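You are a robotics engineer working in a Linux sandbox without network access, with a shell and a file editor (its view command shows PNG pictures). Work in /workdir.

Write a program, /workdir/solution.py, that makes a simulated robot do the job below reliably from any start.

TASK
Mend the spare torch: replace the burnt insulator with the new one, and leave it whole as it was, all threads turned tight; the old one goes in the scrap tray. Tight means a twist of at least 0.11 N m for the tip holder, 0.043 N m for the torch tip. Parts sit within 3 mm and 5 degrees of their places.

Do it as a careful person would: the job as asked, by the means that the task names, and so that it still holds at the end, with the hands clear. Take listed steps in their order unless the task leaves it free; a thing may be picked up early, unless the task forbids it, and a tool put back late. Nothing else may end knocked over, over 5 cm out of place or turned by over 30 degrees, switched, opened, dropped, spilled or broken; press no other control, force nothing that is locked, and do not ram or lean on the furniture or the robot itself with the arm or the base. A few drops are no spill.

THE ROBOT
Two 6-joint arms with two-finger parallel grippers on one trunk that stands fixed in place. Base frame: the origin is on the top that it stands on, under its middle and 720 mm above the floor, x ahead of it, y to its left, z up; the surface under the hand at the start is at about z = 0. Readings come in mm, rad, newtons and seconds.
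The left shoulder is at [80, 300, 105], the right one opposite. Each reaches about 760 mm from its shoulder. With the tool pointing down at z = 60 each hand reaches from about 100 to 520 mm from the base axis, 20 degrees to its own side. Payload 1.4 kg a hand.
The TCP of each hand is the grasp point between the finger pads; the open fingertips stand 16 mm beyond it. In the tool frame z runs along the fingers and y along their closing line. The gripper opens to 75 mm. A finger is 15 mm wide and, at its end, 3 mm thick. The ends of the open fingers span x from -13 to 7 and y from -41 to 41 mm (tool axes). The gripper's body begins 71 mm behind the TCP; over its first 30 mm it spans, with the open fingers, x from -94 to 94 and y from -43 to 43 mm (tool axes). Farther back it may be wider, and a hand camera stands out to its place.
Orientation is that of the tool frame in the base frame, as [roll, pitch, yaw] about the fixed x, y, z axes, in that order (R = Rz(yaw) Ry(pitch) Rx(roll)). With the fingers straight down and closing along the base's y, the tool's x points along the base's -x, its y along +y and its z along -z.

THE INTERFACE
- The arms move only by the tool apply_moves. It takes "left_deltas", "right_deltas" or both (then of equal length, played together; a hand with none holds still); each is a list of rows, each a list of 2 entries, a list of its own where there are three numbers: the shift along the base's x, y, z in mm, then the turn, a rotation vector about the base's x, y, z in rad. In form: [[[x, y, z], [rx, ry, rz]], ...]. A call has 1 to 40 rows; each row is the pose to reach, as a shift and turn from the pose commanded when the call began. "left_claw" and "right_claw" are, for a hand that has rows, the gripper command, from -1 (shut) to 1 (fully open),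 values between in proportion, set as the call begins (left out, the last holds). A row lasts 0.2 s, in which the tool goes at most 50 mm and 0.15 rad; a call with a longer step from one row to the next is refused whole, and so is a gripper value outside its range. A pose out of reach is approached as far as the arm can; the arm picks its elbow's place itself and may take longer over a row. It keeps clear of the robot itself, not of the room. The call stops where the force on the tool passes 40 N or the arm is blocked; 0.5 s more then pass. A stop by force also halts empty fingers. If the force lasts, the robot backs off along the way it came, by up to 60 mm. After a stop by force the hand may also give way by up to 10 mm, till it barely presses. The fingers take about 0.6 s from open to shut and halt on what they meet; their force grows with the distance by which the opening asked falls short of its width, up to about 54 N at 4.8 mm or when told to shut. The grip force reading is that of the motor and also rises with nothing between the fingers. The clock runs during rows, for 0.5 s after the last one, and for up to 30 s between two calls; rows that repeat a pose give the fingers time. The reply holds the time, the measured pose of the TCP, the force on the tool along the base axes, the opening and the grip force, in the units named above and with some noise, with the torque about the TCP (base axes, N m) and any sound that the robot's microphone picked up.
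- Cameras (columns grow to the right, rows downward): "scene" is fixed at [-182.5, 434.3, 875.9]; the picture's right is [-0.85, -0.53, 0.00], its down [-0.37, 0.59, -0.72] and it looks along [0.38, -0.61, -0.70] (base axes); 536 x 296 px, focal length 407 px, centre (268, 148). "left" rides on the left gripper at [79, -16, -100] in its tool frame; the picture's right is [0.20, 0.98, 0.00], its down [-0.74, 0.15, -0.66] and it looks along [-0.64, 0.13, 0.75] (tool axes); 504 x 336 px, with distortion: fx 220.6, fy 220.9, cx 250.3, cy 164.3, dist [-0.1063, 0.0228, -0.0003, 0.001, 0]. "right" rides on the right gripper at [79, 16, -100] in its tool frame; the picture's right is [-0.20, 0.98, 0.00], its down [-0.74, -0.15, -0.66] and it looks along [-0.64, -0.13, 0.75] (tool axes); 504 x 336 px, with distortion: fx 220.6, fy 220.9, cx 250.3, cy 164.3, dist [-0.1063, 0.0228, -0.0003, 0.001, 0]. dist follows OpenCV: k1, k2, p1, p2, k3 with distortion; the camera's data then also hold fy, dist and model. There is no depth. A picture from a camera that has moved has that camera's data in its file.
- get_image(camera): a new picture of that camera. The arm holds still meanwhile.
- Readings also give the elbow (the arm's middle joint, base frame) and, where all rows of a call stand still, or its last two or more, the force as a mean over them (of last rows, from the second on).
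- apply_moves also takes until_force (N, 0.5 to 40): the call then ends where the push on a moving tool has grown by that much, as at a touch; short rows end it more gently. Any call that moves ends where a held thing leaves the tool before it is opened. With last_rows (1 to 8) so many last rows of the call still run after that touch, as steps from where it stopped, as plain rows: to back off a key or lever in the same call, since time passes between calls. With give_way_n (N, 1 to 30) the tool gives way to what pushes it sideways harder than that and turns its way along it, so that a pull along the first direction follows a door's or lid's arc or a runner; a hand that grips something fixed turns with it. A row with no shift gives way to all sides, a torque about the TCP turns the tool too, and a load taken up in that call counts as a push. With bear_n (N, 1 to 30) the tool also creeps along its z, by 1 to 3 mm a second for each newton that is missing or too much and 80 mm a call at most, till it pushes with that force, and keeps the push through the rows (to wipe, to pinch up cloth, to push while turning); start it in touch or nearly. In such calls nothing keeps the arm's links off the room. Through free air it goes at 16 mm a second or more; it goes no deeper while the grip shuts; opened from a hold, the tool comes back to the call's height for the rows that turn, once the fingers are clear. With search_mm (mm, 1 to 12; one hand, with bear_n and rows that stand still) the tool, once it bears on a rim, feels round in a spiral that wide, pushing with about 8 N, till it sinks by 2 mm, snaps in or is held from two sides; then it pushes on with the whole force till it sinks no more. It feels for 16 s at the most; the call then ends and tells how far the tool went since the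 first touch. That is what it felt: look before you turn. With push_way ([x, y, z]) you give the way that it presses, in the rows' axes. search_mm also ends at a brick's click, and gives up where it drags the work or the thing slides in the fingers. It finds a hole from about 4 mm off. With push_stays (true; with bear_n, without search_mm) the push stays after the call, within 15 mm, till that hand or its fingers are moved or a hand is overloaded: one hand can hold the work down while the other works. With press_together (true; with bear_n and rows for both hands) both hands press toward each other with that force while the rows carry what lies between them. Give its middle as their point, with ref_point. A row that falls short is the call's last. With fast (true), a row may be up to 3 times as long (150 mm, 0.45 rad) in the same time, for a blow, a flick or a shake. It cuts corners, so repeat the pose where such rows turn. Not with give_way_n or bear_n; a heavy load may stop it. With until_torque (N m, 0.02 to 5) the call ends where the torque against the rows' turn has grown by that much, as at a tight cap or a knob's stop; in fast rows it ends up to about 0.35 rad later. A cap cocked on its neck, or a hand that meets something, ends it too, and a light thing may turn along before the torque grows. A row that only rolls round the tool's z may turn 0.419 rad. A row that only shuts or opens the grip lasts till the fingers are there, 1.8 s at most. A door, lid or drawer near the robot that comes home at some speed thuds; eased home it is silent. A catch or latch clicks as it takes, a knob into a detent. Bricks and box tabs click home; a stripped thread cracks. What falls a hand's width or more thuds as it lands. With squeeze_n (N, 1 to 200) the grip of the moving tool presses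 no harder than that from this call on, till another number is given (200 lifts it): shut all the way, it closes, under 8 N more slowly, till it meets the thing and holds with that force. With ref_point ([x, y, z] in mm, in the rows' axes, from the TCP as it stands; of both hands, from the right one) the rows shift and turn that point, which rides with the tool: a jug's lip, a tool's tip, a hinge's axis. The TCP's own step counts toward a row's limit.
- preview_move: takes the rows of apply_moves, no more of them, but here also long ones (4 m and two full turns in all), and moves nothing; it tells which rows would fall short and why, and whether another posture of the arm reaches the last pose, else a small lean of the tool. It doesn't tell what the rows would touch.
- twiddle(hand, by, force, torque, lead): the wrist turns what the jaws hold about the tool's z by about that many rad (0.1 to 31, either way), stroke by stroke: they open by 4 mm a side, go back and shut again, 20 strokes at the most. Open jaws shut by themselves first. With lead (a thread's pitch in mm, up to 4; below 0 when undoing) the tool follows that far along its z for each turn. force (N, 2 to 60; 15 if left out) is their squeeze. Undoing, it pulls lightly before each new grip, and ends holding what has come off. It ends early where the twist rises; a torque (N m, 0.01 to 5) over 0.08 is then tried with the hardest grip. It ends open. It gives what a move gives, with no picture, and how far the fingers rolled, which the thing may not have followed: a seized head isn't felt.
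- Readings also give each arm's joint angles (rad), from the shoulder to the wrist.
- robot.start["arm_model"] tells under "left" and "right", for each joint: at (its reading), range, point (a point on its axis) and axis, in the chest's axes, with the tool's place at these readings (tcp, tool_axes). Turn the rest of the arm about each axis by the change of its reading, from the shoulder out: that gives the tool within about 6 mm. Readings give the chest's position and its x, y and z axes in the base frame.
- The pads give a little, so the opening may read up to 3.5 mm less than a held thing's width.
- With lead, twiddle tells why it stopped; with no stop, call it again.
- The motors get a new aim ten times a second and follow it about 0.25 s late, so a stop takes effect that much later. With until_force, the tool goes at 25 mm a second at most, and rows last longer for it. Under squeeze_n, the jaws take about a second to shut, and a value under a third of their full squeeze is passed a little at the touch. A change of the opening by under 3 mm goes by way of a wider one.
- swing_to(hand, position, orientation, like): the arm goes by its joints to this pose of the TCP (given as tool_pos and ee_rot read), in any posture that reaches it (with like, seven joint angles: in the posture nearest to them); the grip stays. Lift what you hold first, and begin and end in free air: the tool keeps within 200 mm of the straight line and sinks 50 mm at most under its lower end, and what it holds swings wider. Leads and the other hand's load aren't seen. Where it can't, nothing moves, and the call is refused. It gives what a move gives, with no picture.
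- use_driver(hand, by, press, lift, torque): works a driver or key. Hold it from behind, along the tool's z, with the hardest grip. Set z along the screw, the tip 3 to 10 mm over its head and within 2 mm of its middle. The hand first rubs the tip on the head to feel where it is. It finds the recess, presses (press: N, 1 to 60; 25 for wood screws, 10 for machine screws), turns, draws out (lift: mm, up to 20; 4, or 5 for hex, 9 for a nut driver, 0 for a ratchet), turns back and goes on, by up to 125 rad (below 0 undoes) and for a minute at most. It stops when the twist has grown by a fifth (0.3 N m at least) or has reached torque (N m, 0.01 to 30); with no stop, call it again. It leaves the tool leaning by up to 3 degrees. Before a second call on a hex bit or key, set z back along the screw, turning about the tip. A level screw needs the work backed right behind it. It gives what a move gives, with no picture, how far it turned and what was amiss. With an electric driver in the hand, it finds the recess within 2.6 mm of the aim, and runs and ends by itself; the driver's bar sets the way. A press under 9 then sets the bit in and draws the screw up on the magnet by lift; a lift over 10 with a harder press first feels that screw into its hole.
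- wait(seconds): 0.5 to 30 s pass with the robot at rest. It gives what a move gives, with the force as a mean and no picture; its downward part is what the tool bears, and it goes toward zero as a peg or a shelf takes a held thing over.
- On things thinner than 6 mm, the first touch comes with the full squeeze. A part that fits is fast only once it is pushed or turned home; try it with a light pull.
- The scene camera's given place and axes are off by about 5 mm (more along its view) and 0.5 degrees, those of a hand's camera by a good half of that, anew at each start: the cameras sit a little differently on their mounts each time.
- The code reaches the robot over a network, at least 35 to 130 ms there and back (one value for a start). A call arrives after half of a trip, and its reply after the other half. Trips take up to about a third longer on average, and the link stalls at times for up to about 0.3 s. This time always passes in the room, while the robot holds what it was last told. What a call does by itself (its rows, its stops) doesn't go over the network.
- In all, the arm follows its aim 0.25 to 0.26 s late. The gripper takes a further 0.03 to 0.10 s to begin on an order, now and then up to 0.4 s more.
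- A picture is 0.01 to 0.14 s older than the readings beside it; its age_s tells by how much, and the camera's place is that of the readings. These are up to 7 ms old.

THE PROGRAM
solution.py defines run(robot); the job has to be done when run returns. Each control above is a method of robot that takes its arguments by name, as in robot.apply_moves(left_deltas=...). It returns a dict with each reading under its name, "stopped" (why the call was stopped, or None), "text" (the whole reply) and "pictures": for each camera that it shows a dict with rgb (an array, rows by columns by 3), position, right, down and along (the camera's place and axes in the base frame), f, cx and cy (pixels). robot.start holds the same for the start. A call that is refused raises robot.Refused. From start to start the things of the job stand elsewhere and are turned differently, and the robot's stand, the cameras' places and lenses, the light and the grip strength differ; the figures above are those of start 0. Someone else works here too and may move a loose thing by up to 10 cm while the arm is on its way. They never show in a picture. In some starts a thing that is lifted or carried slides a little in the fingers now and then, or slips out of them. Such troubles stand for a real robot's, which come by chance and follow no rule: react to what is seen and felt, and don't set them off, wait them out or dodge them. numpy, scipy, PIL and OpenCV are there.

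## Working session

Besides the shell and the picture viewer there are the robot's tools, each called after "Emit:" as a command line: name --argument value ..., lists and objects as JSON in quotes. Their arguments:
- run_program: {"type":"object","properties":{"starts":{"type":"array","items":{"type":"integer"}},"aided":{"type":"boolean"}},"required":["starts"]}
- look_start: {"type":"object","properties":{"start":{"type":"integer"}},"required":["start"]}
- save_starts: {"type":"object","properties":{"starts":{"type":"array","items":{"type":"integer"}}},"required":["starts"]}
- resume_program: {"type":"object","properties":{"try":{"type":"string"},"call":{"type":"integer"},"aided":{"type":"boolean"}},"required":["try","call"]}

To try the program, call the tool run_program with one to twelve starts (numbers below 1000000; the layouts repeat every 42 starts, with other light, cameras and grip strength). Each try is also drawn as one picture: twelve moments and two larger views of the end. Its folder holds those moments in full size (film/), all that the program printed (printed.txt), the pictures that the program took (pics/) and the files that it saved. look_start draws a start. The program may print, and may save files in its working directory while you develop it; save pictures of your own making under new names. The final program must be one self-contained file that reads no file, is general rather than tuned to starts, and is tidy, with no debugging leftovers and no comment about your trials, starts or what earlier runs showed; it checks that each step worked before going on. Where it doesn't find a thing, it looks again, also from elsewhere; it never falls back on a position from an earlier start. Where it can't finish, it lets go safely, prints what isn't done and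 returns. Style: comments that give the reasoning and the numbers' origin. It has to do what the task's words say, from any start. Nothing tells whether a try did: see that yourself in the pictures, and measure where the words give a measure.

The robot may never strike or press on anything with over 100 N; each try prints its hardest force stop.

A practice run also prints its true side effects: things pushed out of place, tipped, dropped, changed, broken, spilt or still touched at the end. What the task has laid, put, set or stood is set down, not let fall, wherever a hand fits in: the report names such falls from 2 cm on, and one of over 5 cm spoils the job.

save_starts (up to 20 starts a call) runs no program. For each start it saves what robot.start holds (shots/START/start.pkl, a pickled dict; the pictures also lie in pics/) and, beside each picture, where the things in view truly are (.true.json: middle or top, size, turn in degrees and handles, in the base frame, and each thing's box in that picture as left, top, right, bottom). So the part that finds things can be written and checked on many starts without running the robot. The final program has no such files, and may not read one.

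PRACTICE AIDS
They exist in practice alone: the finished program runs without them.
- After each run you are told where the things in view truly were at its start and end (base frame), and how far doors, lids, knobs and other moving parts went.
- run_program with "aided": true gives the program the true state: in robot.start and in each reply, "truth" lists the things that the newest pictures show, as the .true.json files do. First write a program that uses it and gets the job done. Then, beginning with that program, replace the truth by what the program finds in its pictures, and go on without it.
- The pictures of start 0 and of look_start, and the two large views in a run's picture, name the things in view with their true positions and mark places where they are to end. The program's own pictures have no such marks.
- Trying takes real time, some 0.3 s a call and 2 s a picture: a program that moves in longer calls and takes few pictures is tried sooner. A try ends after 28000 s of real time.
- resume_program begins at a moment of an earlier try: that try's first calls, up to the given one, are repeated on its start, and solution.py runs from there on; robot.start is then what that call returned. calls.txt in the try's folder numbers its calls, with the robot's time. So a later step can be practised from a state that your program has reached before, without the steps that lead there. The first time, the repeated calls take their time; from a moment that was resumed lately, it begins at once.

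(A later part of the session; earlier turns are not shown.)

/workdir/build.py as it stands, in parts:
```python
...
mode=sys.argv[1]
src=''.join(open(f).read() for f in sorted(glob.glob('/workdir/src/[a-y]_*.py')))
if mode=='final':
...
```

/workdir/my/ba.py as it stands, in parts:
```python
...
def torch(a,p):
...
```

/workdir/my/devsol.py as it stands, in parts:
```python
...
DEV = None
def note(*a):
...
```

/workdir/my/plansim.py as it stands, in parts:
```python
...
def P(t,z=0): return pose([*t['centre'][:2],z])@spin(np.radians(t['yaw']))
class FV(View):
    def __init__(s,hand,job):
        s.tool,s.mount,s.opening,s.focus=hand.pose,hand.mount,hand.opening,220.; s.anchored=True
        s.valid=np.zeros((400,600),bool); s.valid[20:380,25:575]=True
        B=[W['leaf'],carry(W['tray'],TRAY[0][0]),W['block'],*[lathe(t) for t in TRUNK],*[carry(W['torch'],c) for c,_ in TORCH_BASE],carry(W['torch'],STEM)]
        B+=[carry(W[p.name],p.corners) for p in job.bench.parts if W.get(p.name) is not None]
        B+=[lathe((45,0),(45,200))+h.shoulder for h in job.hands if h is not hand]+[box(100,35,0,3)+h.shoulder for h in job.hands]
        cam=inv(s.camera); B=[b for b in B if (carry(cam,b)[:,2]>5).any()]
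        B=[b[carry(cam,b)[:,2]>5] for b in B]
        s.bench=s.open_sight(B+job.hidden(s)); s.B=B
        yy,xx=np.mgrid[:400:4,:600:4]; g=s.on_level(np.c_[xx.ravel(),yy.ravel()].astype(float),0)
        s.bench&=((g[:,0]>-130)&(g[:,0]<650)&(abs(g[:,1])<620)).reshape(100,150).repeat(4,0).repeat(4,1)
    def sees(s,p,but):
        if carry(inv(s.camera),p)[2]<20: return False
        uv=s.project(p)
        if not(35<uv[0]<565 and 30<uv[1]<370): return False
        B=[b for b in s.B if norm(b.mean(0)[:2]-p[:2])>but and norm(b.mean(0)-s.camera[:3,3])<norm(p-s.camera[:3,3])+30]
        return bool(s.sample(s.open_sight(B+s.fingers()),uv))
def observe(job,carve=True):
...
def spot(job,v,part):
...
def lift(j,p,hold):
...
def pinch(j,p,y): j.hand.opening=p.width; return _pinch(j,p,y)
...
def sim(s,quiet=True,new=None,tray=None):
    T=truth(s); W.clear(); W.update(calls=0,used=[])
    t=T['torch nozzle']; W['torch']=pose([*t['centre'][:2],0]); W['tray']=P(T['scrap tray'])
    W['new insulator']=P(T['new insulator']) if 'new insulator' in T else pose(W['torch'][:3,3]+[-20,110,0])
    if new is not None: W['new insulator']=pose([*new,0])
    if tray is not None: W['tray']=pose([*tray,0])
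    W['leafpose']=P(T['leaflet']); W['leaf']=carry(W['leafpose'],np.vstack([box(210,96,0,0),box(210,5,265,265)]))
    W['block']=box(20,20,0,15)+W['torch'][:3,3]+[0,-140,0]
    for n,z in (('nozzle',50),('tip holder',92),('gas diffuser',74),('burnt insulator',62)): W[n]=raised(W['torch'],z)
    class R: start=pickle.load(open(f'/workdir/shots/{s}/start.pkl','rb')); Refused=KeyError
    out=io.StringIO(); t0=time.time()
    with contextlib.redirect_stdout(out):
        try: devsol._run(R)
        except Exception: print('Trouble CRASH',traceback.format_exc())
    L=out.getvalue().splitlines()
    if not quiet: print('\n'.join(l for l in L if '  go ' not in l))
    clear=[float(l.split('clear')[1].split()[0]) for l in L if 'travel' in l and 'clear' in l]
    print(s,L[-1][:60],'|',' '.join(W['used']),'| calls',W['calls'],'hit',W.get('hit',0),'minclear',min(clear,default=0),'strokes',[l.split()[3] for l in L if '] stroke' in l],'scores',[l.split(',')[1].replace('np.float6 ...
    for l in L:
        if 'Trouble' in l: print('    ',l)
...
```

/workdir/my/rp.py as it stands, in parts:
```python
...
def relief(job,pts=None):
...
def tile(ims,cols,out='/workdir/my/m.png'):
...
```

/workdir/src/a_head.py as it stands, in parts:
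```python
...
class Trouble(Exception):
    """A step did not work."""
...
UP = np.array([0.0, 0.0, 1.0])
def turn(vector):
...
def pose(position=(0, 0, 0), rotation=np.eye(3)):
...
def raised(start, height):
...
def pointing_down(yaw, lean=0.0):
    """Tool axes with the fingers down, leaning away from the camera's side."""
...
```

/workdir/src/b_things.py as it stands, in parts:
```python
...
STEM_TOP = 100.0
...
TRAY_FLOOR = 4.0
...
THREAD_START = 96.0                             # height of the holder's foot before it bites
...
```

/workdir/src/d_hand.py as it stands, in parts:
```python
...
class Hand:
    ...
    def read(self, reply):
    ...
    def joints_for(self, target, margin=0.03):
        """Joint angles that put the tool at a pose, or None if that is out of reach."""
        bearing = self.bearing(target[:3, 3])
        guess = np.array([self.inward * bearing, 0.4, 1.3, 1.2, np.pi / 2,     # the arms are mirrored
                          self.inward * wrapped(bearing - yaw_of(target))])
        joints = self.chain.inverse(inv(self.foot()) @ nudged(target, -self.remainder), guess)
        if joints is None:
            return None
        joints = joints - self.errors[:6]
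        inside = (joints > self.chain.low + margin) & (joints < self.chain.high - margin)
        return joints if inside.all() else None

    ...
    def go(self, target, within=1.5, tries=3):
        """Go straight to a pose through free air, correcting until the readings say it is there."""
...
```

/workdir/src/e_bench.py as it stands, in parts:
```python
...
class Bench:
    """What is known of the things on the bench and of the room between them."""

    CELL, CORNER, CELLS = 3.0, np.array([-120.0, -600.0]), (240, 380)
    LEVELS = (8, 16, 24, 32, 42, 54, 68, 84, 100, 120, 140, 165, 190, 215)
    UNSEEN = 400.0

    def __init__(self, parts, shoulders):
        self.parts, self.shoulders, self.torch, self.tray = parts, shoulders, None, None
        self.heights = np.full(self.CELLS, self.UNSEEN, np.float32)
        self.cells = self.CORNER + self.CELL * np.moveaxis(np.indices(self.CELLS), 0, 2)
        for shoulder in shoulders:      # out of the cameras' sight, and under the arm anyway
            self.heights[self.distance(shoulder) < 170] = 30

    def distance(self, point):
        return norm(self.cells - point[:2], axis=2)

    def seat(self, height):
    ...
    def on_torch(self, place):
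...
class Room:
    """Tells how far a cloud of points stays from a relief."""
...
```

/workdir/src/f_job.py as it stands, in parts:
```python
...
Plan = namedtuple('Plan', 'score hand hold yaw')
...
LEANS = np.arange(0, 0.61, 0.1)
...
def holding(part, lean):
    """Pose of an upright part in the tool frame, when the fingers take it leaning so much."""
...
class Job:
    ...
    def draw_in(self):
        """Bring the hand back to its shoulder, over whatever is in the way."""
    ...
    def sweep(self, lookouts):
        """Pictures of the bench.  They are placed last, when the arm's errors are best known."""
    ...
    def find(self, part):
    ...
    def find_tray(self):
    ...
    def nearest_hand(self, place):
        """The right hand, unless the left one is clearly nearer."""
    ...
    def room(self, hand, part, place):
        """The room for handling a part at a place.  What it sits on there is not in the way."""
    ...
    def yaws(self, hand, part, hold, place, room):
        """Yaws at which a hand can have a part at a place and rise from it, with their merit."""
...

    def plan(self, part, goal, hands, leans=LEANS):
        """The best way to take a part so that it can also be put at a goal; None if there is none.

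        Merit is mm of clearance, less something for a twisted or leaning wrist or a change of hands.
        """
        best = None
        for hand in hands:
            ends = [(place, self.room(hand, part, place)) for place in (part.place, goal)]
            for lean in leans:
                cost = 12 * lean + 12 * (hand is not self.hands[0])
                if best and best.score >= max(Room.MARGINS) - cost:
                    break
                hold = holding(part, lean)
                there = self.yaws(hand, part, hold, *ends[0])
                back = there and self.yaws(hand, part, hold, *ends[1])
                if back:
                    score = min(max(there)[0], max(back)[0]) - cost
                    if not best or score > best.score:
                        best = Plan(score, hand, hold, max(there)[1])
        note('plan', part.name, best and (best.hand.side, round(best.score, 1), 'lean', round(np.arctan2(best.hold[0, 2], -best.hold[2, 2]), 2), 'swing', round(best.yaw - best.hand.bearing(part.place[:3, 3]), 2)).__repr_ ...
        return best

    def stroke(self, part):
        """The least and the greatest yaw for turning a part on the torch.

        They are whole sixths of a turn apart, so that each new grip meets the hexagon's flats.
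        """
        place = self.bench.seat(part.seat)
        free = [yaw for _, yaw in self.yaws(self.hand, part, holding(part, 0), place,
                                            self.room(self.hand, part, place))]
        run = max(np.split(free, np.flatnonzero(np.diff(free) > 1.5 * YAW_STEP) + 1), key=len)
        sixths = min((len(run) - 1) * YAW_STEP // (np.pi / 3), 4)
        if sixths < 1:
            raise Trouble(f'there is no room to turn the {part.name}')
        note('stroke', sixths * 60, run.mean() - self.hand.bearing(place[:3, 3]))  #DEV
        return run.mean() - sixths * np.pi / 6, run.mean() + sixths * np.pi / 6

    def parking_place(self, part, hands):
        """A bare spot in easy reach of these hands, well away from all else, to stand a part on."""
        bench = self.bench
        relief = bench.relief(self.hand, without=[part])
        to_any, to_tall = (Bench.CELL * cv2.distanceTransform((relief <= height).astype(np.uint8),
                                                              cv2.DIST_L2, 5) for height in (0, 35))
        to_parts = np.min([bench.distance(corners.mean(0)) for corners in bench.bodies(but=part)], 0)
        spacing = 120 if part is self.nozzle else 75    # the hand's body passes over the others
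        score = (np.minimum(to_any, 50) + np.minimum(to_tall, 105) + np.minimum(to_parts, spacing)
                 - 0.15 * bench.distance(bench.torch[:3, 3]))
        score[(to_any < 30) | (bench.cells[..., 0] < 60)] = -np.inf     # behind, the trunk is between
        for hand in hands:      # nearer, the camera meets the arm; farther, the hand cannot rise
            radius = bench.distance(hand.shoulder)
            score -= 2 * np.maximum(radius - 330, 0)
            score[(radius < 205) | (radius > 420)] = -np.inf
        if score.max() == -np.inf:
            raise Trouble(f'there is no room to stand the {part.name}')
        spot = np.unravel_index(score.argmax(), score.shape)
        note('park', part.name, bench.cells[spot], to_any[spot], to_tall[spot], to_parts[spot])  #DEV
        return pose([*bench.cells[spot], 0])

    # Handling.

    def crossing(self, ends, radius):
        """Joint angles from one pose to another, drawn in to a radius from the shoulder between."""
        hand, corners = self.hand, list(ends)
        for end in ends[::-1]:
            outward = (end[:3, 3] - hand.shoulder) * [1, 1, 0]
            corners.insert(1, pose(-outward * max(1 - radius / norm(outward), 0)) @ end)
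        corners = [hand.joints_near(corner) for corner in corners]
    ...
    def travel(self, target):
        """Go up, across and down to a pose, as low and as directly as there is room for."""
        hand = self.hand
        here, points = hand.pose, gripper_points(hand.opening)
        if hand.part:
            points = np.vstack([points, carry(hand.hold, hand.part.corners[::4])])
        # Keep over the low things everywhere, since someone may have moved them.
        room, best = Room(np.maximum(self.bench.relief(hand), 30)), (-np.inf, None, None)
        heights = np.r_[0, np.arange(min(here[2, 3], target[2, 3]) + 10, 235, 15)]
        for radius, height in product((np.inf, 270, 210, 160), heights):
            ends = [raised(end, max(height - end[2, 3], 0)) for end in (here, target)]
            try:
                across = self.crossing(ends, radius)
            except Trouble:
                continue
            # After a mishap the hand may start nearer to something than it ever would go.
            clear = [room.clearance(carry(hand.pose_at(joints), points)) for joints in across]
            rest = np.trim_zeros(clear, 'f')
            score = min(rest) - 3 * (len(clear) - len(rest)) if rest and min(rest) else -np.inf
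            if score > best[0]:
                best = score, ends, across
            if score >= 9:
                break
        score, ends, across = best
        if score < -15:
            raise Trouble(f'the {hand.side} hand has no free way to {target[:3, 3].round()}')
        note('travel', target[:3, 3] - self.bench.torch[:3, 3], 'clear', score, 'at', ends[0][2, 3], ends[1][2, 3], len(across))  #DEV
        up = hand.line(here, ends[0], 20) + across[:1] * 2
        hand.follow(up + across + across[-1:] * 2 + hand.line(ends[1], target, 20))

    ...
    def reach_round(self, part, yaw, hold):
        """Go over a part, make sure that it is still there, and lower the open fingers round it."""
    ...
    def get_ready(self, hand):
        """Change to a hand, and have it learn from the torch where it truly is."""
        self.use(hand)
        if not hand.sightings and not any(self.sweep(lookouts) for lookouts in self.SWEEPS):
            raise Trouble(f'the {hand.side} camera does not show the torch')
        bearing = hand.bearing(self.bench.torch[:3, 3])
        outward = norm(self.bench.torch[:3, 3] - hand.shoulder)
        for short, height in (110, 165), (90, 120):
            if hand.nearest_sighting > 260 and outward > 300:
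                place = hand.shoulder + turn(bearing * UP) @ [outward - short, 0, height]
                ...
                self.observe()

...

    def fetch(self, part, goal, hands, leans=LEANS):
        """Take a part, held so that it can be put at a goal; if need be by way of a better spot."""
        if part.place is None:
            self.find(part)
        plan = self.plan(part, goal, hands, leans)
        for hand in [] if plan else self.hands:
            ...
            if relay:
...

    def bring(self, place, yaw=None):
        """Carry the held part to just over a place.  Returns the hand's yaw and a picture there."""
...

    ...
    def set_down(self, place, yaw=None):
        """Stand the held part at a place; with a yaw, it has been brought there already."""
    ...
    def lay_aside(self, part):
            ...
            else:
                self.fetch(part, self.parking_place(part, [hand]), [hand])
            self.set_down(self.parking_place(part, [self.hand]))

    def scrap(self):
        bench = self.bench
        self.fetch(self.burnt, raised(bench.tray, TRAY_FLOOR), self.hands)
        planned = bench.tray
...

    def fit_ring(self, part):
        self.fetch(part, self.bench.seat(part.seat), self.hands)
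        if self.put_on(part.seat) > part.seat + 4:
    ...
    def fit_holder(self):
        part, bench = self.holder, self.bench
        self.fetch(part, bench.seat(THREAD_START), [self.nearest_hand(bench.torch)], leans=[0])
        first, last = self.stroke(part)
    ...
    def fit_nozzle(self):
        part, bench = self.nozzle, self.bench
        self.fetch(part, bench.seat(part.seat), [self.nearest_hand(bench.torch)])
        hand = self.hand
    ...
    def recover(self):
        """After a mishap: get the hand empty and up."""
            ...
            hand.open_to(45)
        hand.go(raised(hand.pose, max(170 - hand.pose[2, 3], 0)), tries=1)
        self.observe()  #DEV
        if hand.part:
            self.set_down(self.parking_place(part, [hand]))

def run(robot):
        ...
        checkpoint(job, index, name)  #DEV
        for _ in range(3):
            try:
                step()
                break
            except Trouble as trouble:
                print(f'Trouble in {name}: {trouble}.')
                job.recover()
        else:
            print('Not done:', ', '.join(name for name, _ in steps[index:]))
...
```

```bash
cd /workdir; cat > my/ed.py <<'EOF'
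def sub(f,a,b,n=1):
    f='/workdir/src/'+{'a':'a_head','b':'b_things','c':'c_view','d':'d_hand','e':'e_bench','f':'f_job','z':'z_dev'}.get(f,f)+'.py'
    s=open(f).read(); assert s.count(a)>=1,(f,a); assert n==0 or s.count(a)==1,('many',a); open(f,'w').write(s.replace(a,b))
def between(f,a,b,new):
    f='/workdir/src/'+{'a':'a_head','b':'b_things','c':'c_view','d':'d_hand','e':'e_bench','f':'f_job','z':'z_dev'}.get(f,f)+'.py'
    s=open(f).read(); assert s.count(a)==1,a; i=s.index(a); j=s.index(b,i+1) if b else len(s); open(f,'w').write(s[:i]+new+s[j:])
EOF
python - <<'EOF'
import sys; sys.path.insert(0,'my')
from ed import *
between('f','''        bearing = hand.bearing(self.bench.torch[:3, 3])
        outward =''','    def fetch','''
    def visit_torch(self):
        """Only from nearby does the torch tell the hand's height well enough for the bench."""
        hand, bench = self.hand, self.bench
        bearing = hand.bearing(bench.torch[:3, 3])
        for short in 120, 40:
            place = bench.seat(STEM_TOP + 40)[:3, 3] - turn(bearing * UP) @ [short, 0, 0]
            self.travel(pose(place, pointing_down(bearing)))
            self.observe()

    def take(self, part, plan):
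        note('TAKE', part.name)  #DEV
        self.get_ready(plan.hand)
        if self.hand.nearest_sighting > 290 and not self.bench.on_torch(part.place):
            self.visit_torch()
        self.reach_round(part, plan.yaw, plan.hold)
        self.lift(part, self.pinch(part, plan.yaw))

''')
sub('f','product((np.inf, 270, 210, 160), heights)','product((np.inf, 400, 340, 280, 220, 160), heights)')
sub('d','''        bearing = self.bearing(target[:3, 3])
        guess''','''        bearing, outward = self.bearing(target[:3, 3]), target[:2, 3] - self.shoulder[:2]
        nearest = np.clip(-self.shoulder[:2] @ outward / (outward @ outward), 0, 1)
        if norm(self.shoulder[:2] + nearest * outward) < 75:    # the forearm would meet the trunk
            return None
        guess''')
EOF
python build.py off; export OMP_NUM_THREADS=1; (python my/plansim.py 0 1 2 3 4 5 6 7 8 9 10 11 12 14 15 16 17 18 19 20 > my/ps1.txt &  python my/plansim.py 21 22 23 24 25 26 27 28 29 30 31 32 33 34 35 36 37 38 39 40 41 55 > my/ps2.txt; wait); cat my/ps1.txt my/ps2.txt | cut -c1-260
```

```text
1561 lines
0 The torch is mended. | nozzle:r-0.1 tip:r0.0 gas:r-0.0 burnt:r-0.1 new:r-0.0 gas:r-0.0 tip:r-0.0 nozzle:r-0.1 | calls 130 hit 0 minclear 9.0 strokes ['180.00', '180.00', '180.00'] scores ['13.0', '15.0', '6.2', '15.0', '15.0', '15.0', '13.4'] 8s
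1 The torch is mended. | nozzle:r-0.1 tip:r-0.0 gas:r-0.0 burnt:r-0.1 new:r-0.0 gas:r-0.0 tip:r-0.0 nozzle:r-0.1 | calls 131 hit 0 minclear 9.0 strokes ['180.00', '180.00', '180.00'] scores ['13.0', '7.0', '7.8', '9.0', '13.0', '14.6', '13.0'] 12s
2 The torch is mended. | nozzle:r-0.1 tip:r0.0 gas:r-0.2 burnt:r0.0 new:r-0.0 gas:r-0.2 tip:r-0.0 nozzle:r-0.1 | calls 130 hit 0 minclear 9.0 strokes ['180.00', '180.00', '180.00'] scores ['12.6', '12.6', '8.6', '15.0', '12.6', '14.2', '12.6'] 10s
3 The torch is mended. | nozzle:r-0.1 tip:r0.0 gas:r-0.3 burnt:r-0.0 new:r-0.0 gas:r-0.3 tip:r-0.0 nozzle:r-0.1 | calls 130 hit 0 minclear 9.0 strokes ['180.00', '180.00', '180.00'] scores ['13.4', '9.8', '8.2', '15.0', '9.8', '14.2', '13.4'] 13s
4 The torch is mended. | nozzle:r-0.1 tip:r0.0 gas:r0.0 burnt:r-0.0 new:r-0.3 gas:r-0.0 tip:r-0.0 nozzle:r-0.1 | calls 130 hit 0 minclear 9.0 strokes ['180.00', '180.00', '180.00'] scores ['13.8', '7.4', '7.0', '2.7', '7.4', '15.0', '13.8'] 16s
5 The torch is mended. | nozzle:r-0.1 tip:r-0.0 gas:r-0.0 burnt:r-0.1 new:r-0.0 gas:r-0.0 tip:r-0.0 nozzle:r-0.1 | calls 131 hit 0 minclear 9.0 strokes ['180.00', '180.00', '180.00'] scores ['9.1', '15.0', '7.4', '9.0', '15.0', '15.0', '8.7'] 13s
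6 The torch is mended. | nozzle:r-0.1 tip:r-0.0 gas:r-0.0 burnt:r-0.3 new:r-0.0 gas:r-0.0 tip:r-0.0 nozzle:r-0.1 | calls 132 hit 0 minclear 9.0 strokes ['180.00', '180.00', '180.00'] scores ['13.8', '15.0', '5.4', '12.7', '15.0', '14.6', '13.8'] 10s
7 The torch is mended. | nozzle:r-0.1 tip:r0.0 gas:r-0.1 burnt:r-0.1 new:r-0.3 gas:r-0.1 tip:r0.0 nozzle:r-0.1 | calls 130 hit 0 minclear 9.0 strokes ['180.00', '180.00', '180.00'] scores ['13.8', '10.7', '7.8', '-0.3', '10.7', '13.4', '13.8'] 16s
8 The torch is mended. | nozzle:r-0.1 tip:r0.0 gas:r-0.5 burnt:r-0.0 new:r-0.5 gas:r-0.5 tip:r-0.0 nozzle:r-0.1 | calls 130 hit 0 minclear 9.0 strokes ['180.00', '180.00', '180.00'] scores ['12.6', '8.6', '8.6', '-2.0', '8.6', '15.0', '13.0'] 16s
9 The torch is mended. | nozzle:r-0.1 tip:r0.0 gas:r-0.0 burnt:r-0.2 new:l-0.0 gas:r-0.0 tip:r-0.0 nozzle:r-0.1 | calls 151 hit 0 minclear 9.0 strokes ['180.00', '180.00', '180.00'] scores ['13.8', '15.0', '6.6', '-7.7', '15.0', '15.0', '13.8'] 11s
10 The torch is mended. | nozzle:r-0.1 tip:r-0.0 gas:r-0.0 burnt:r-0.2 new:r-0.0 gas:r-0.0 tip:r-0.0 nozzle:r-0.1 | calls 131 hit 0 minclear 9.0 strokes ['180.00', '180.00', '180.00'] scores ['11.5', '15.0', '6.6', '14.2', '15.0', '15.0', '11.5'] 17s
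11 The torch is mended. | nozzle:r-0.1 tip:r0.0 gas:r-0.0 burnt:r-0.0 new:r-0.3 gas:r-0.0 tip:r-0.0 nozzle:r-0.1 | calls 130 hit 0 minclear 9.0 strokes ['180.00', '180.00', '180.00'] scores ['13.8', '13.8', '9.0', '1.9', '13.8', '15.0', '13.8'] 14s
12 The torch is mended. | nozzle:r-0.1 tip:r0.0 gas:r0.0 burnt:r-0.2 new:r-0.0 gas:r-0.0 tip:r-0.0 nozzle:r-0.1 | calls 130 hit 0 minclear 9.0 strokes ['180.00', '180.00', '180.00'] scores ['11.1', '15.0', '6.6', '9.0', '15.0', '15.0', '13.4'] 11s
14 The torch is mended. | nozzle:r-0.1 tip:r-0.0 gas:r-0.0 burnt:r-0.1 new:r-0.0 gas:r-0.0 tip:r-0.0 nozzle:r-0.1 | calls 131 hit 0 minclear 9.0 strokes ['180.00', '180.00', '180.00'] scores ['13.8', '15.0', '7.8', '12.3', '15.0', '14.6', '13.8'] 10s
15 The torch is mended. | nozzle:r-0.1 tip:r0.0 gas:r-0.0 burnt:r-0.1 new:r-0.4 gas:r-0.0 tip:r-0.0 nozzle:r-0.1 | calls 130 hit 0 minclear 9.0 strokes ['180.00', '180.00', '180.00'] scores ['13.8', '11.1', '7.8', '-1.5', '11.1', '14.6', '13.8'] 12s
16 The torch is mended. | nozzle:r-0.1 tip:r0.0 gas:r-0.0 burnt:r-0.0 new:r0.0 gas:r-0.0 tip:r-0.0 nozzle:r-0.1 | calls 131 hit 0 minclear 9.0 strokes ['240.00', '240.00', '240.00'] scores ['13.4', '14.6', '8.2', '11.1', '14.6', '13.8', '13.4'] 11s
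17 The torch is mended. | nozzle:r-0.1 tip:r0.0 gas:r-0.0 burnt:r-0.1 new:r-0.0 gas:r-0.0 tip:r-0.0 nozzle:r-0.1 | calls 130 hit 41 minclear 9.0 strokes ['180.00', '180.00', '180.00'] scores ['9.5', '11.5', '7.8', '6.0', '15.0', '13.8', '13.8'] 11s
18 The torch is mended. | nozzle:r-0.1 tip:r-0.0 gas:r-0.0 burnt:r-0.3 new:r-0.0 gas:r-0.0 tip:r-0.0 nozzle:r-0.1 | calls 131 hit 0 minclear 9.0 strokes ['180.00', '180.00', '180.00'] scores ['11.5', '15.0', '5.4', '15.0', '15.0', '15.0', '11.5'] 18s
19 The torch is mended. | nozzle:r-0.1 tip:r-0.0 gas:r-0.0 burnt:r-0.0 new:r0.0 gas:r-0.0 tip:r-0.0 nozzle:r-0.1 | calls 131 hit 0 minclear 9.0 strokes ['180.00', '180.00', '180.00'] scores ['13.8', '15.0', '8.6', '9.9', '15.0', '14.6', '13.8'] 11s
20 The torch is mended. | nozzle:r-0.1 tip:r0.0 gas:r-0.0 burnt:r-0.1 new:r-0.0 gas:r-0.0 tip:r-0.0 nozzle:r-0.1 | calls 130 hit 0 minclear 9.0 strokes ['180.00', '180.00', '180.00'] scores ['13.8', '15.0', '7.8', '13.8', '15.0', '14.6', '13.8'] 10s
21 The torch is mended. | nozzle:r-0.1 tip:r0.0 gas:l-0.2 burnt:r0.0 new:r-0.0 gas:r-0.0 tip:r0.0 nozzle:r-0.1 | calls 145 hit 0 minclear 9.0 strokes ['180.00', '180.00', '180.00'] scores ['13.8', '-5.8', '7.0', '11.1', '9.0', '2.1', '13.8'] 18s
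     Trouble in taking the gas diffuser off: neither hand has a way to move the gas diffuser.
22 The torch is mended. | nozzle:r-0.1 tip:r0.0 gas:r-0.0 burnt:r-0.2 new:l0.0 gas:r-0.0 tip:r-0.0 nozzle:r-0.1 | calls 146 hit 0 minclear 9.0 strokes ['180.00', '180.00', '180.00'] scores ['7.8', '15.0', '6.2', '-7.3', '15.0', '15.0', '13.8'] 13s
23 The torch is mended. | nozzle:r-0.1 tip:r0.0 gas:r0.0 burnt:r-0.1 new:r0.0 gas:r-0.0 tip:r-0.0 nozzle:r-0.1 | calls 130 hit 0 minclear 9.0 strokes ['180.00', '180.00', '180.00'] scores ['13.8', '15.0', '6.6', '9.5', '15.0', '15.0', '13.8'] 9s
24 The torch is mended. | nozzle:r-0.1 tip:r-0.0 gas:r-0.0 burnt:r-0.3 new:r-0.0 gas:r-0.0 tip:r-0.0 nozzle:r-0.1 | calls 131 hit 0 minclear 9.0 strokes ['180.00', '180.00', '180.00'] scores ['13.8', '15.0', '5.4', '15.0', '15.0', '14.6', '13.8'] 10s
25 The torch is mended. | nozzle:r-0.1 tip:r0.0 gas:r-0.0 burnt:r-0.0 new:r-0.0 gas:r-0.0 tip:r-0.0 nozzle:r-0.1 | calls 130 hit 0 minclear 9.0 strokes ['180.00', '180.00', '180.00'] scores ['11.9', '15.0', '8.2', '13.8', '15.0', '15.0', '12.2'] 10s
26 The torch is mended. | nozzle:r-0.1 tip:r0.0 gas:r-0.0 burnt:r-0.1 new:r-0.0 gas:r-0.0 tip:r-0.0 nozzle:r-0.1 | calls 130 hit 0 minclear 9.0 strokes ['180.00', '180.00', '180.00'] scores ['13.8', '15.0', '7.8', '1.4', '15.0', '13.4', '13.8'] 10s
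27 The torch is mended. | nozzle:r-0.1 tip:r-0.0 gas:r-0.0 burnt:r-0.2 new:r-0.1 gas:r-0.0 tip:r-0.0 nozzle:r-0.1 | calls 131 hit 0 minclear 9.0 strokes ['180.00', '180.00', '180.00'] scores ['13.0', '15.0', '6.6', '-0.2', '15.0', '14.6', '13.0'] 9s
28 The torch is mended. | nozzle:r-0.1 tip:r0.0 gas:r-0.0 burnt:r-0.0 new:r-0.0 gas:r-0.0 tip:r0.0 nozzle:r-0.1 | calls 130 hit 0 minclear 9.0 strokes ['180.00', '180.00', '180.00'] scores ['13.4', '13.4', '9.0', '15.0', '13.4', '11.9', '13.8'] 10s
29 The torch is mended. | nozzle:r-0.1 tip:r0.0 gas:r0.0 burnt:r-0.1 new:r-0.0 gas:r0.0 tip:r-0.0 nozzle:r-0.1 | calls 130 hit 0 minclear 9.0 strokes ['120.00', '120.00', '120.00'] scores ['11.9', '8.8', '7.4', '9.0', '9.1', '14.6', '11.9'] 18s
30 The torch is mended. | nozzle:r-0.1 tip:r0.0 gas:r0.0 burnt:r-0.1 new:r-0.0 gas:r-0.0 tip:r-0.0 nozzle:r-0.1 | calls 130 hit 0 minclear 9.0 strokes ['180.00', '180.00', '180.00'] scores ['13.8', '15.0', '7.4', '8.2', '15.0', '14.6', '13.8'] 14s
31 The torch is mended. | nozzle:r-0.1 tip:r0.0 gas:r-0.1 burnt:r-0.0 new:r0.0 gas:r-0.1 tip:r-0.0 nozzle:r-0.2 | calls 131 hit 0 minclear 9.0 strokes ['180.00', '180.00', '180.00'] scores ['4.7', '12.6', '4.0', '9.9', '12.6', '14.2', '6.6'] 19s
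32 The torch is mended. | nozzle:r-0.1 tip:r-0.0 gas:r-0.0 burnt:r-0.0 new:r-0.0 gas:r-0.0 tip:r-0.0 nozzle:r-0.1 | calls 131 hit 0 minclear 9.0 strokes ['180.00', '180.00', '180.00'] scores ['13.8', '15.0', '9.0', '2.1', '15.0', '14.6', '13.8'] 11s
33 The torch is mended. | nozzle:r-0.1 tip:r0.0 gas:r0.0 burnt:r-0.0 new:r-0.0 gas:r-0.0 tip:r-0.0 nozzle:r-0.1 | calls 130 hit 0 minclear 9.0 strokes ['180.00', '180.00', '180.00'] scores ['13.8', '13.0', '7.8', '9.0', '13.0', '15.0', '13.8'] 11s
34 The torch is mended. | nozzle:r-0.3 tip:r-0.0 gas:r-0.0 burnt:r-0.1 new:r-0.1 gas:r-0.0 tip:r-0.0 nozzle:r-0.1 | calls 131 hit 0 minclear 9.0 strokes ['180.00', '180.00', '180.00'] scores ['5.4', '14.6', '7.8', '-1.1', '14.6', '14.6', '9.1'] 13s
35 The torch is mended. | nozzle:r-0.1 tip:r-0.0 gas:r-0.0 burnt:r-0.3 new:r-0.0 gas:r-0.0 tip:r-0.0 nozzle:r-0.1 | calls 132 hit 0 minclear 9.0 strokes ['180.00', '180.00', '180.00'] scores ['13.8', '15.0', '5.4', '13.0', '15.0', '14.6', '13.8'] 11s
36 The torch is mended. | nozzle:r-0.1 tip:r0.0 gas:r0.0 burnt:r0.0 new:r-0.0 gas:r-0.0 tip:r-0.0 nozzle:r-0.1 | calls 130 hit 0 minclear 9.0 strokes ['180.00', '180.00', '180.00'] scores ['8.7', '8.6', '9.0', '14.2', '8.6', '15.0', '13.4'] 12s
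37 The torch is mended. | nozzle:r-0.1 tip:r-0.0 gas:r-0.0 burnt:r-0.3 new:r0.0 gas:r-0.0 tip:r-0.0 nozzle:r-0.1 | calls 131 hit 0 minclear 9.0 strokes ['180.00', '180.00', '180.00'] scores ['11.5', '15.0', '5.4', '10.3', '15.0', '15.0', '11.5'] 19s
38 The torch is mended. | nozzle:r-0.1 tip:r0.0 gas:r0.0 burnt:r-0.1 new:r-0.0 gas:r-0.0 tip:r-0.0 nozzle:r-0.1 | calls 130 hit 0 minclear 9.0 strokes ['180.00', '180.00', '180.00'] scores ['12.2', '15.0', '6.6', '14.2', '15.0', '12.7', '12.6'] 10s
39 The torch is mended. | nozzle:r-0.1 tip:r0.0 gas:r-0.0 burnt:r-0.1 new:r0.0 gas:r-0.0 tip:r-0.0 nozzle:r-0.1 | calls 130 hit 0 minclear 9.0 strokes ['180.00', '180.00', '180.00'] scores ['11.1', '13.0', '7.8', '4.0', '13.0', '15.0', '11.5'] 11s
40 Not done: taking the nozzle off, taking the tip holder off,  |  | calls 34 hit 0 minclear 15.0 strokes [] scores ['4.2', '4.2', '4.2'] 5s
     Trouble in taking the nozzle off: the right hand has no free way to [114. -59. 166.].
     Trouble in taking the nozzle off: the right hand has no free way to [114. -59. 166.].
     Trouble in taking the nozzle off: the right hand has no free way to [114. -59. 166.].
41 The torch is mended. | nozzle:r-0.1 tip:r-0.0 gas:r-0.0 burnt:r-0.1 new:r0.0 gas:r-0.0 tip:r0.0 nozzle:r-0.1 | calls 131 hit 0 minclear 9.0 strokes ['180.00', '180.00', '180.00'] scores ['13.0', '15.0', '7.4', '5.1', '15.0', '4.3', '13.0'] 12s
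55 The torch is mended. | nozzle:r-0.1 tip:r0.0 gas:r-0.0 burnt:r-0.0 new:r-0.0 gas:r-0.0 tip:r-0.0 nozzle:r-0.1 | calls 130 hit 0 minclear 9.0 strokes ['180.00', '180.00', '180.00'] scores ['13.8', '15.0', '7.8', '5.2', '15.0', '14.2', '13.8'] 9s
```

```bash
cd /workdir; cat > my/t2.py <<'EOF'
import sys; sys.path.insert(0,'/workdir/my')
import plansim
from plansim import *
import rp
jobs=[]; init=Job.__init__
def i2(s,r): init(s,r); jobs.append(s)
Job.__init__=i2
ims=[]
for s in (40,21,17,31):
    sim(s); j=jobs[-1]; im=rp.relief(j); ims.append(im[100:480,100:660])
rp.tile(ims,2)
EOF
python my/t2.py | cut -c1-100
```

```text
40 Not done: taking the nozzle off, taking the tip holder off,  |  | calls 34 hit 0 minclear 15.0 st
     Trouble in taking the nozzle off: the right hand has no free way to [114. -59. 166.].
     Trouble in taking the nozzle off: the right hand has no free way to [114. -59. 166.].
     Trouble in taking the nozzle off: the right hand has no free way to [114. -59. 166.].
21 The torch is mended. | nozzle:r-0.1 tip:r0.0 gas:l-0.2 burnt:r0.0 new:r-0.0 gas:r-0.0 tip:r0.0 no
     Trouble in taking the gas diffuser off: neither hand has a way to move the gas diffuser.
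17 The torch is mended. | nozzle:r-0.1 tip:r0.0 gas:r-0.0 burnt:r-0.1 new:r-0.0 gas:r-0.0 tip:r-0.0 
31 The torch is mended. | nozzle:r-0.1 tip:r0.0 gas:r-0.1 burnt:r-0.0 new:r0.0 gas:r-0.1 tip:r-0.0 n
```

View /workdir/my/m.png

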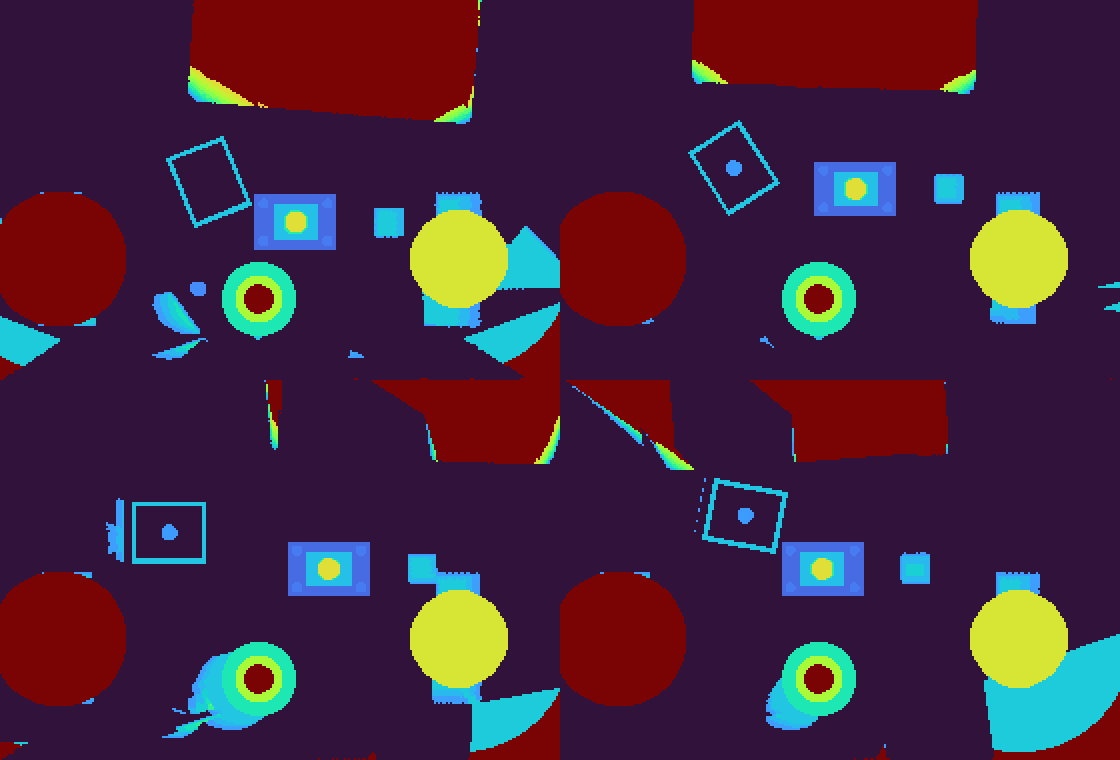

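```bash
cd /workdir; python - <<'EOF'
import sys; sys.path.insert(0,'my')
from ed import *
between('e','''        self.heights = np.full(self.CELLS''','    def distance','''        self.cells = self.CORNER + self.CELL * np.moveaxis(np.indices(self.CELLS), 0, 2)
        # Until seen, all is taken to be tall.  But nothing tall stands within 170 mm of a shoulder,
        # where the cameras do not see, and the leaflet leans back by 1 in 2.
        outward = np.min([self.distance(shoulder) for shoulder in shoulders], 0)
        self.heights = np.clip(30 + 2 * (outward - 170), 30, 400).astype(np.float32)

''')
sub('e','    UNSEEN = 400.0\n','')
between('f','    def plan(self','    def stroke','''    def plan(self, part, hands, goals=(), leans=LEANS):
        """The best way to take a part so that it can also be put at the goals; None if there is none.

        Merit is mm of clearance, less something for a twisted or leaning wrist or a change of hands.
        """
        best = None
        for hand in hands:
            ends = [(place, self.room(hand, part, place)) for place in (part.place, *goals)]
            for lean in leans:
                cost = 12 * lean + 12 * (hand is not self.hands[0])
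                if best and best.score >= max(Room.MARGINS) - cost:
                    break
                hold = holding(part, lean)
                choices = [self.yaws(hand, part, hold, *end) for end in ends]
                if all(choices):
                    score = min(max(choice)[0] for choice in choices) - cost
                    if not best or score > best.score:
                        best = Plan(score, hand, hold, max(choices[0])[1])
        note('plan', part.name, best and (best.hand.side, round(best.score, 1), 'lean', round(np.arctan2(best.hold[0, 2], -best.hold[2, 2]), 2), 'swing', round(best.yaw - best.hand.bearing(part.place[:3, 3]), 2)).__repr__())  #DEV
        return best

''')
sub('f','def parking_place(self, part, hands):','def parking_place(self, part, hold, hands):')
between('f','''        if score.max() == -np.inf:
            raise Trouble(f'there is no room to stand''','    # Handling','''        best = -np.inf, None
        for _ in range(15):     # the most promising spots are tried with the hand's true shape
            if score.max() == -np.inf or best[0] > 11:
                break
            place = pose([*bench.cells[np.unravel_index(score.argmax(), score.shape)], 0])
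            score[bench.distance(place[:3, 3]) < 30] = -np.inf
            choices = [self.yaws(hand, part, hold, place, self.room(hand, part, place))
                       for hand in hands]
            if all(choices) and min(max(choice)[0] for choice in choices) > best[0] + 2:
                best = min(max(choice)[0] for choice in choices), place
        if best[1] is None:
            raise Trouble(f'there is no room to stand the {part.name}')
        note('park', part.name, best[1][:2, 3], best[0], _)  #DEV
        return best[1]

    def park(self, hands=()):
        """Stand the held part on the bench, where these other hands can get at it too."""
        hand = self.hand
        self.set_down(self.parking_place(hand.part, hand.hold, {hand, *hands}))

''')
between('f','    def fetch(self','    def bring','''    def fetch(self, part, hands, goals=(), leans=LEANS):
        """Take a part, held so that it can be put at the goals; if need be by way of a better spot."""
        plan = self.plan(part, hands, goals, leans)
        relay = not plan and goals and self.plan(part, self.hands)
        if relay:
            self.take(part, relay)
            self.park([self.nearest_hand(goal) for goal in goals])
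            plan = self.plan(part, hands, goals, leans)
        if not plan:
            raise Trouble(f'neither hand has a way to move the {part.name}')
        self.take(part, plan)

''')
sub('f','''                self.fetch(part, self.parking_place(part, [hand]), [hand])
            self.set_down(self.parking_place(part, [self.hand]))''','''                self.fetch(part, [hand])
            self.park()''')
sub('f','self.fetch(self.burnt, raised(bench.tray, TRAY_FLOOR), self.hands)','''if bench.tray is None:
            self.find_tray()
        if self.burnt.place is None:
            self.find(self.burnt)
        self.fetch(self.burnt, self.hands, [raised(bench.tray, TRAY_FLOOR)])''')
sub('f','self.fetch(part, self.bench.seat(part.seat), self.hands)','''if part.place is None:
            self.find(part)
        self.fetch(part, self.hands, [self.bench.seat(part.seat)])''')
sub('f','self.fetch(part, bench.seat(THREAD_START), [self.nearest_hand(bench.torch)], leans=[0])','''if part.place is None:
            self.find(part)
        self.fetch(part, [self.nearest_hand(bench.torch)], [bench.seat(THREAD_START)], leans=[0])''')
sub('f','self.fetch(part, bench.seat(part.seat), [self.nearest_hand(bench.torch)])','''if part.place is None:
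            self.find(part)
        self.fetch(part, [self.nearest_hand(bench.torch)], [bench.seat(part.seat)])''')
sub('f','self.set_down(self.parking_place(part, [hand]))','self.park()')
sub('f','''        for _ in range(3):
            try:
                step()
                break
            except Trouble as trouble:
                print(f'Trouble in {name}: {trouble}.')
                job.recover()
''','''        for attempt in range(3):
            try:
                if attempt:
                    job.recover()
                step()
                break
            except Trouble as trouble:
                print(f'Trouble in {name}: {trouble}.')
''')
EOF
sed -i 's/B=\[b\[carry(cam,b)\[:,2\]>5\] for b in B\]/B=[dense(b) if (carry(cam,b)[:,2]<=5).any() else b for b in B]; B=[b[carry(cam,b)[:,2]>5] for b in B]/' my/plansim.py
sed -i 's/^class FV(View):/def dense(b):\n    b=b[::max(1,len(b)\/\/16)]; t=np.linspace(0,1,25)[:,None,None,None]; return (b[:,None]*t+b[None]*(1-t)).reshape(-1,3)\nclass FV(View):/' my/plansim.py
sed -i "s/W\['leaf'\]=carry(W\['leafpose'\],np.vstack(\[box(210,96,0,0),box(210,5,265,265)\]))/W['leaf']=carry(W['leafpose'],np.vstack([box(210,96,0,0),box(210,5,265,265)]))/" my/plansim.py
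python build.py off; export OMP_NUM_THREADS=1; (python my/plansim.py 40 21 17 31 7 8 > my/ps1.txt &  python my/plansim.py 29 34 41 22 9 11 > my/ps2.txt; wait); cat my/ps1.txt my/ps2.txt | cut -c1-260
```

```text
1580 lines
40 The torch is mended. | nozzle:r-0.1 tip:r0.0 gas:r0.0 burnt:r0.0 new:l-0.6 gas:r-0.0 tip:r-0.0 nozzle:r-0.1 | calls 158 hit 0 minclear 9.0 strokes ['120.00', '120.00', '120.00'] scores ['13.8', '15.0', '7.0', '-13.2', '-13.2', '15.0', '15.0', '13.8'] 35s
     Trouble in fitting the new insulator: the left hand has no free way to [ 97.  64. 140.].
21 The torch is mended. | nozzle:r-0.1 tip:r0.0 gas:r-0.0 burnt:r0.0 new:r-0.0 gas:r-0.0 tip:r-0.0 nozzle:r-0.1 | calls 130 hit 0 minclear 9.0 strokes ['180.00', '180.00', '180.00'] scores ['13.8', '15.0', '7.0', '11.1', '15.0', '15.0', '13.8'] 30s
17 The torch is mended. | nozzle:r-0.1 tip:r0.0 gas:r-0.0 burnt:r-0.1 new:r-0.0 gas:r-0.0 tip:r-0.0 nozzle:r-0.1 | calls 130 hit 0 minclear 9.0 strokes ['180.00', '180.00', '180.00'] scores ['13.8', '15.0', '7.8', '6.0', '15.0', '13.8', '13.0'] 22s
31 The torch is mended. | nozzle:r-0.1 tip:r0.0 gas:r-0.0 burnt:r-0.0 new:r0.0 gas:r-0.0 tip:r0.0 nozzle:r-0.1 | calls 131 hit 0 minclear 9.0 strokes ['180.00', '180.00', '180.00'] scores ['13.8', '15.0', '4.0', '9.9', '15.0', '11.9', '13.0'] 18s
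7 The torch is mended. | nozzle:r-0.1 tip:r0.0 gas:r-0.0 burnt:r-0.1 new:r-0.3 gas:r-0.0 tip:r0.0 nozzle:r-0.1 | calls 130 hit 0 minclear 9.0 strokes ['180.00', '180.00', '180.00'] scores ['13.8', '15.0', '7.8', '-0.3', '15.0', '12.7', '13.8'] 18s
8 The torch is mended. | nozzle:r-0.1 tip:r0.0 gas:r0.0 burnt:r0.0 new:r-0.5 gas:r-0.0 tip:r-0.0 nozzle:r-0.1 | calls 130 hit 0 minclear 3.0 strokes ['180.00', '180.00', '180.00'] scores ['12.6', '14.2', '8.6', '-4.6', '14.2', '14.6', '13.0'] 19s
29 The torch is mended. | nozzle:r-0.1 tip:r0.0 gas:r0.0 burnt:r-0.1 new:r-0.0 gas:r-0.0 tip:r-0.0 nozzle:r-0.1 | calls 130 hit 0 minclear 9.0 strokes ['120.00', '120.00', '120.00'] scores ['13.8', '15.0', '7.4', '9.0', '15.0', '14.6', '11.9'] 22s
34 The torch is mended. | nozzle:r-0.1 tip:r-0.0 gas:r-0.0 burnt:r-0.1 new:r-0.1 gas:r0.0 tip:r-0.0 nozzle:r-0.1 | calls 131 hit 0 minclear 9.0 strokes ['180.00', '180.00', '180.00'] scores ['13.8', '15.0', '7.8', '-1.1', '11.5', '14.6', '13.4'] 10s
41 The torch is mended. | nozzle:r-0.1 tip:r-0.0 gas:r-0.0 burnt:r-0.1 new:r0.0 gas:r-0.0 tip:r-0.0 nozzle:r-0.1 | calls 131 hit 0 minclear 9.0 strokes ['180.00', '180.00', '180.00'] scores ['13.8', '15.0', '7.4', '5.1', '15.0', '15.0', '13.0'] 17s
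22  | nozzle:r-0.1 tip:r0.0 gas:r-0.0 burnt:r-0.2 | calls 53 hit 0 minclear 9.0 strokes ['180.00'] scores ['7.8', '15.0', '6.2'] 5s
     Trouble CRASH Traceback (most recent call last):
9 The torch is mended. | nozzle:r-0.1 tip:r0.0 gas:r-0.0 burnt:r-0.2 new:l-0.0 gas:r-0.0 tip:r-0.0 nozzle:r-0.1 | calls 151 hit 0 minclear 9.0 strokes ['180.00', '180.00', '180.00'] scores ['13.8', '15.0', '6.6', '-7.7', '15.0', '15.0', '13.8'] 12s
11 The torch is mended. | nozzle:r-0.1 tip:r0.0 gas:r-0.0 burnt:r-0.0 new:r-0.3 gas:r-0.0 tip:r0.0 nozzle:r-0.1 | calls 130 hit 0 minclear 9.0 strokes ['180.00', '180.00', '180.00'] scores ['13.8', '15.0', '9.0', '1.9', '13.8', '13.4', '13.8'] 12s
```

```bash
cd /workdir; export OMP_NUM_THREADS=1; python my/plansim.py -v 22 | tail -22 | cut -c1-200;  python my/plansim.py -v 40 | grep -A22 "STEP 5" | cut -c1-200
```

```text
    step()
    ~~~~^^
  File "/workdir/my/devsol.py", line 1404, in scrap
    self.set_down(raised(planned, TRAY_FLOOR), yaw)
    ~~~~~~~~~~~~~^^^^^^^^^^^^^^^^^^^^^^^^^^^^^^^^^^
  File "/workdir/my/devsol.py", line 1284, in set_down
    if not self.locate(self.observe(), part, part.place, 6):
                       ~~~~~~~~~~~~^^
  File "/workdir/my/plansim.py", line 37, in observe
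    h,b=job.hand,job.bench; v=FV(h,job)
                              ~~^^^^^^^
  File "/workdir/my/plansim.py", line 27, in __init__
    s.bench=s.open_sight(B+job.hidden(s)); s.B=B
            ~~~~~~~~~~~~^^^^^^^^^^^^^^^^^
  File "/workdir/my/devsol.py", line 279, in open_sight
    cv2.fillConvexPoly(covered, hull, 1)
    ~~~~~~~~~~~~~~~~~~^^^^^^^^^^^^^^^^^^
cv2.error: OpenCV(4.12.0) /io/opencv/modules/imgproc/src/drawing.cpp:2404: error: (-215:Assertion failed) points.checkVector(2, CV_32S) >= 0 in function 'fillConvexPoly'


22  | nozzle:r-0.1 tip:r0.0 gas:r-0.0 burnt:r-0.2 | calls 53 hit 0 minclear 9.0 strokes ['180.00'] scores ['7.8', '15.0', '6.2'] 3s
     Trouble CRASH Traceback (most recent call last):
[   0] STEP 5 fitting the new insulator
[   0] plan new insulator ('left', np.float64(-13.2), 'lean', np.float64(-0.6), 'swing', np.float64(0.0))
[   0] TAKE new insulator
[   0] travel [  -0.55 -105.19  160.  ] clear 9 at 58.00 160.00 17
Trouble in fitting the new insulator: the left hand has no free way to [ 97.  64. 140.].
[   0] plan new insulator ('left', np.float64(-13.2), 'lean', np.float64(-0.6), 'swing', np.float64(0.0))
[   0] TAKE new insulator
[   0] travel [-18.34 118.59 140.  ] clear 9 at 190.00 140.00 35
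[   0] travel [ -6.11  39.53 140.  ] clear 9 at 140.00 140.00 8
[   0] travel [-98.81 151.52  58.  ] clear 15 at 140.00 128.00 27
[   0]   off by [ 0.  0.  0.  0. -0. -0.]
[   0]   shut 21 0.10
[   0] PUT ON new insulator
[   0] travel [ -0.86   5.58 129.75] clear 9 at 136.75 136.75 17
[   0]   off by [ 0. -0.  0.  0.  0. -0.]
[   0]   off by [ 0. -0.  0.  0.  0. -0.]
[   0]   lowered [ 0.   -0.   -5.01] [-0.1, -0.9, 0.2] [-0.01, -0.02, -0.03]
[   0]   lowered [-0.  0. -5.] [-0.1, -0.9, 0.2] [-0.01, -0.02, -0.03]
[   0] STEP 6 fitting the gas diffuser
[   0] plan gas diffuser ('right', np.float64(15.0), 'lean', np.float64(-0.0), 'swing', np.float64(0.0))
[   0] TAKE gas diffuser
[   0] travel [ -0.55 215.19 160.  ] clear 9 at 128.00 160.00 15
[   0] travel [ 236. -374.   58.] clear 9 at 190.00 58.00 15
```

```bash
cd /workdir; python - <<'EOF'
import sys; sys.path.insert(0,'my')
from ed import *
sub('f','''        # Keep over the low things everywhere, since someone may have moved them.
        room, best = Room(np.maximum(self.bench.relief(hand), 30)), (-np.inf, None, None)
''','''        # Keep over the tallest loose part everywhere, since someone may have moved it.
        room = Room(np.maximum(self.bench.relief(hand), self.nozzle.height))
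        best = -np.inf, None, None
''')
sub('f','''            self.park()


def run''','''            self.park()
        self.draw_in()
        self.sweep(self.SWEEPS[0])


def run''')
sub('f','''        hand.go(raised(hand.pose, max(170 - hand.pose[2, 3], 0)), tries=1)
''','''        hand.go(raised(hand.pose, max(130 + 40 * self.bench.on_torch(hand.pose) - hand.pose[2, 3], 0)), tries=1)
''')
EOF
sed -i 's/B=\[b\[carry(cam,b)\[:,2\]>5\] for b in B\]$/B=[b[carry(cam,b)[:,2]>5] for b in B]; B=[b for b in B if len(b)]/' my/plansim.py
python build.py dev; export OMP_NUM_THREADS=1; (python my/plansim.py 40 8 6 > my/ps1.txt &  python my/plansim.py 22 19 7 > my/ps2.txt; wait); cat my/ps1.txt my/ps2.txt | cut -c1-260
```

```text
1583 lines
40 The torch is mended. | nozzle:r-0.1 tip:r0.0 gas:r0.0 burnt:r0.0 new:l-0.6 gas:r-0.0 tip:r-0.0 nozzle:r-0.1 | calls 166 hit 0 minclear 9.0 strokes ['120.00', '120.00', '120.00'] scores ['13.8', '15.0', '7.0', '-13.2', '-13.2', '15.0', '15.0', '13.8'] 29s
     Trouble in fitting the new insulator: the left hand has no free way to [ 97.  64. 140.].
8 The torch is mended. | nozzle:r-0.1 tip:r0.0 gas:r0.0 burnt:r0.0 new:r-0.5 gas:r-0.0 tip:r-0.0 nozzle:r-0.1 | calls 130 hit 0 minclear 3.0 strokes ['180.00', '180.00', '180.00'] scores ['12.6', '14.2', '8.6', '-4.6', '14.2', '14.6', '13.0'] 14s
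6 The torch is mended. | nozzle:r-0.1 tip:r-0.0 gas:r-0.0 burnt:r-0.3 new:r-0.0 gas:r-0.0 tip:r-0.0 nozzle:r-0.1 | calls 132 hit 0 minclear 9.0 strokes ['180.00', '180.00', '180.00'] scores ['13.8', '15.0', '5.4', '12.7', '15.0', '14.6', '13.8'] 9s
22 The torch is mended. | nozzle:r-0.1 tip:r0.0 gas:r-0.0 burnt:r-0.2 new:l0.0 gas:r-0.0 tip:r-0.0 nozzle:r-0.1 | calls 146 hit 0 minclear 9.0 strokes ['180.00', '180.00', '180.00'] scores ['7.8', '15.0', '6.2', '-7.3', '15.0', '15.0', '13.8'] 10s
19 The torch is mended. | nozzle:r-0.1 tip:r-0.0 gas:r-0.0 burnt:r-0.0 new:r0.0 gas:r-0.0 tip:r-0.0 nozzle:r-0.1 | calls 131 hit 0 minclear 9.0 strokes ['180.00', '180.00', '180.00'] scores ['13.8', '15.0', '8.6', '9.9', '15.0', '14.6', '13.8'] 8s
7 The torch is mended. | nozzle:r-0.1 tip:r0.0 gas:r-0.0 burnt:r-0.1 new:r-0.3 gas:r-0.0 tip:r0.0 nozzle:r-0.1 | calls 130 hit 0 minclear 9.0 strokes ['180.00', '180.00', '180.00'] scores ['13.8', '15.0', '7.8', '-0.3', '15.0', '12.7', '13.8'] 17s
```

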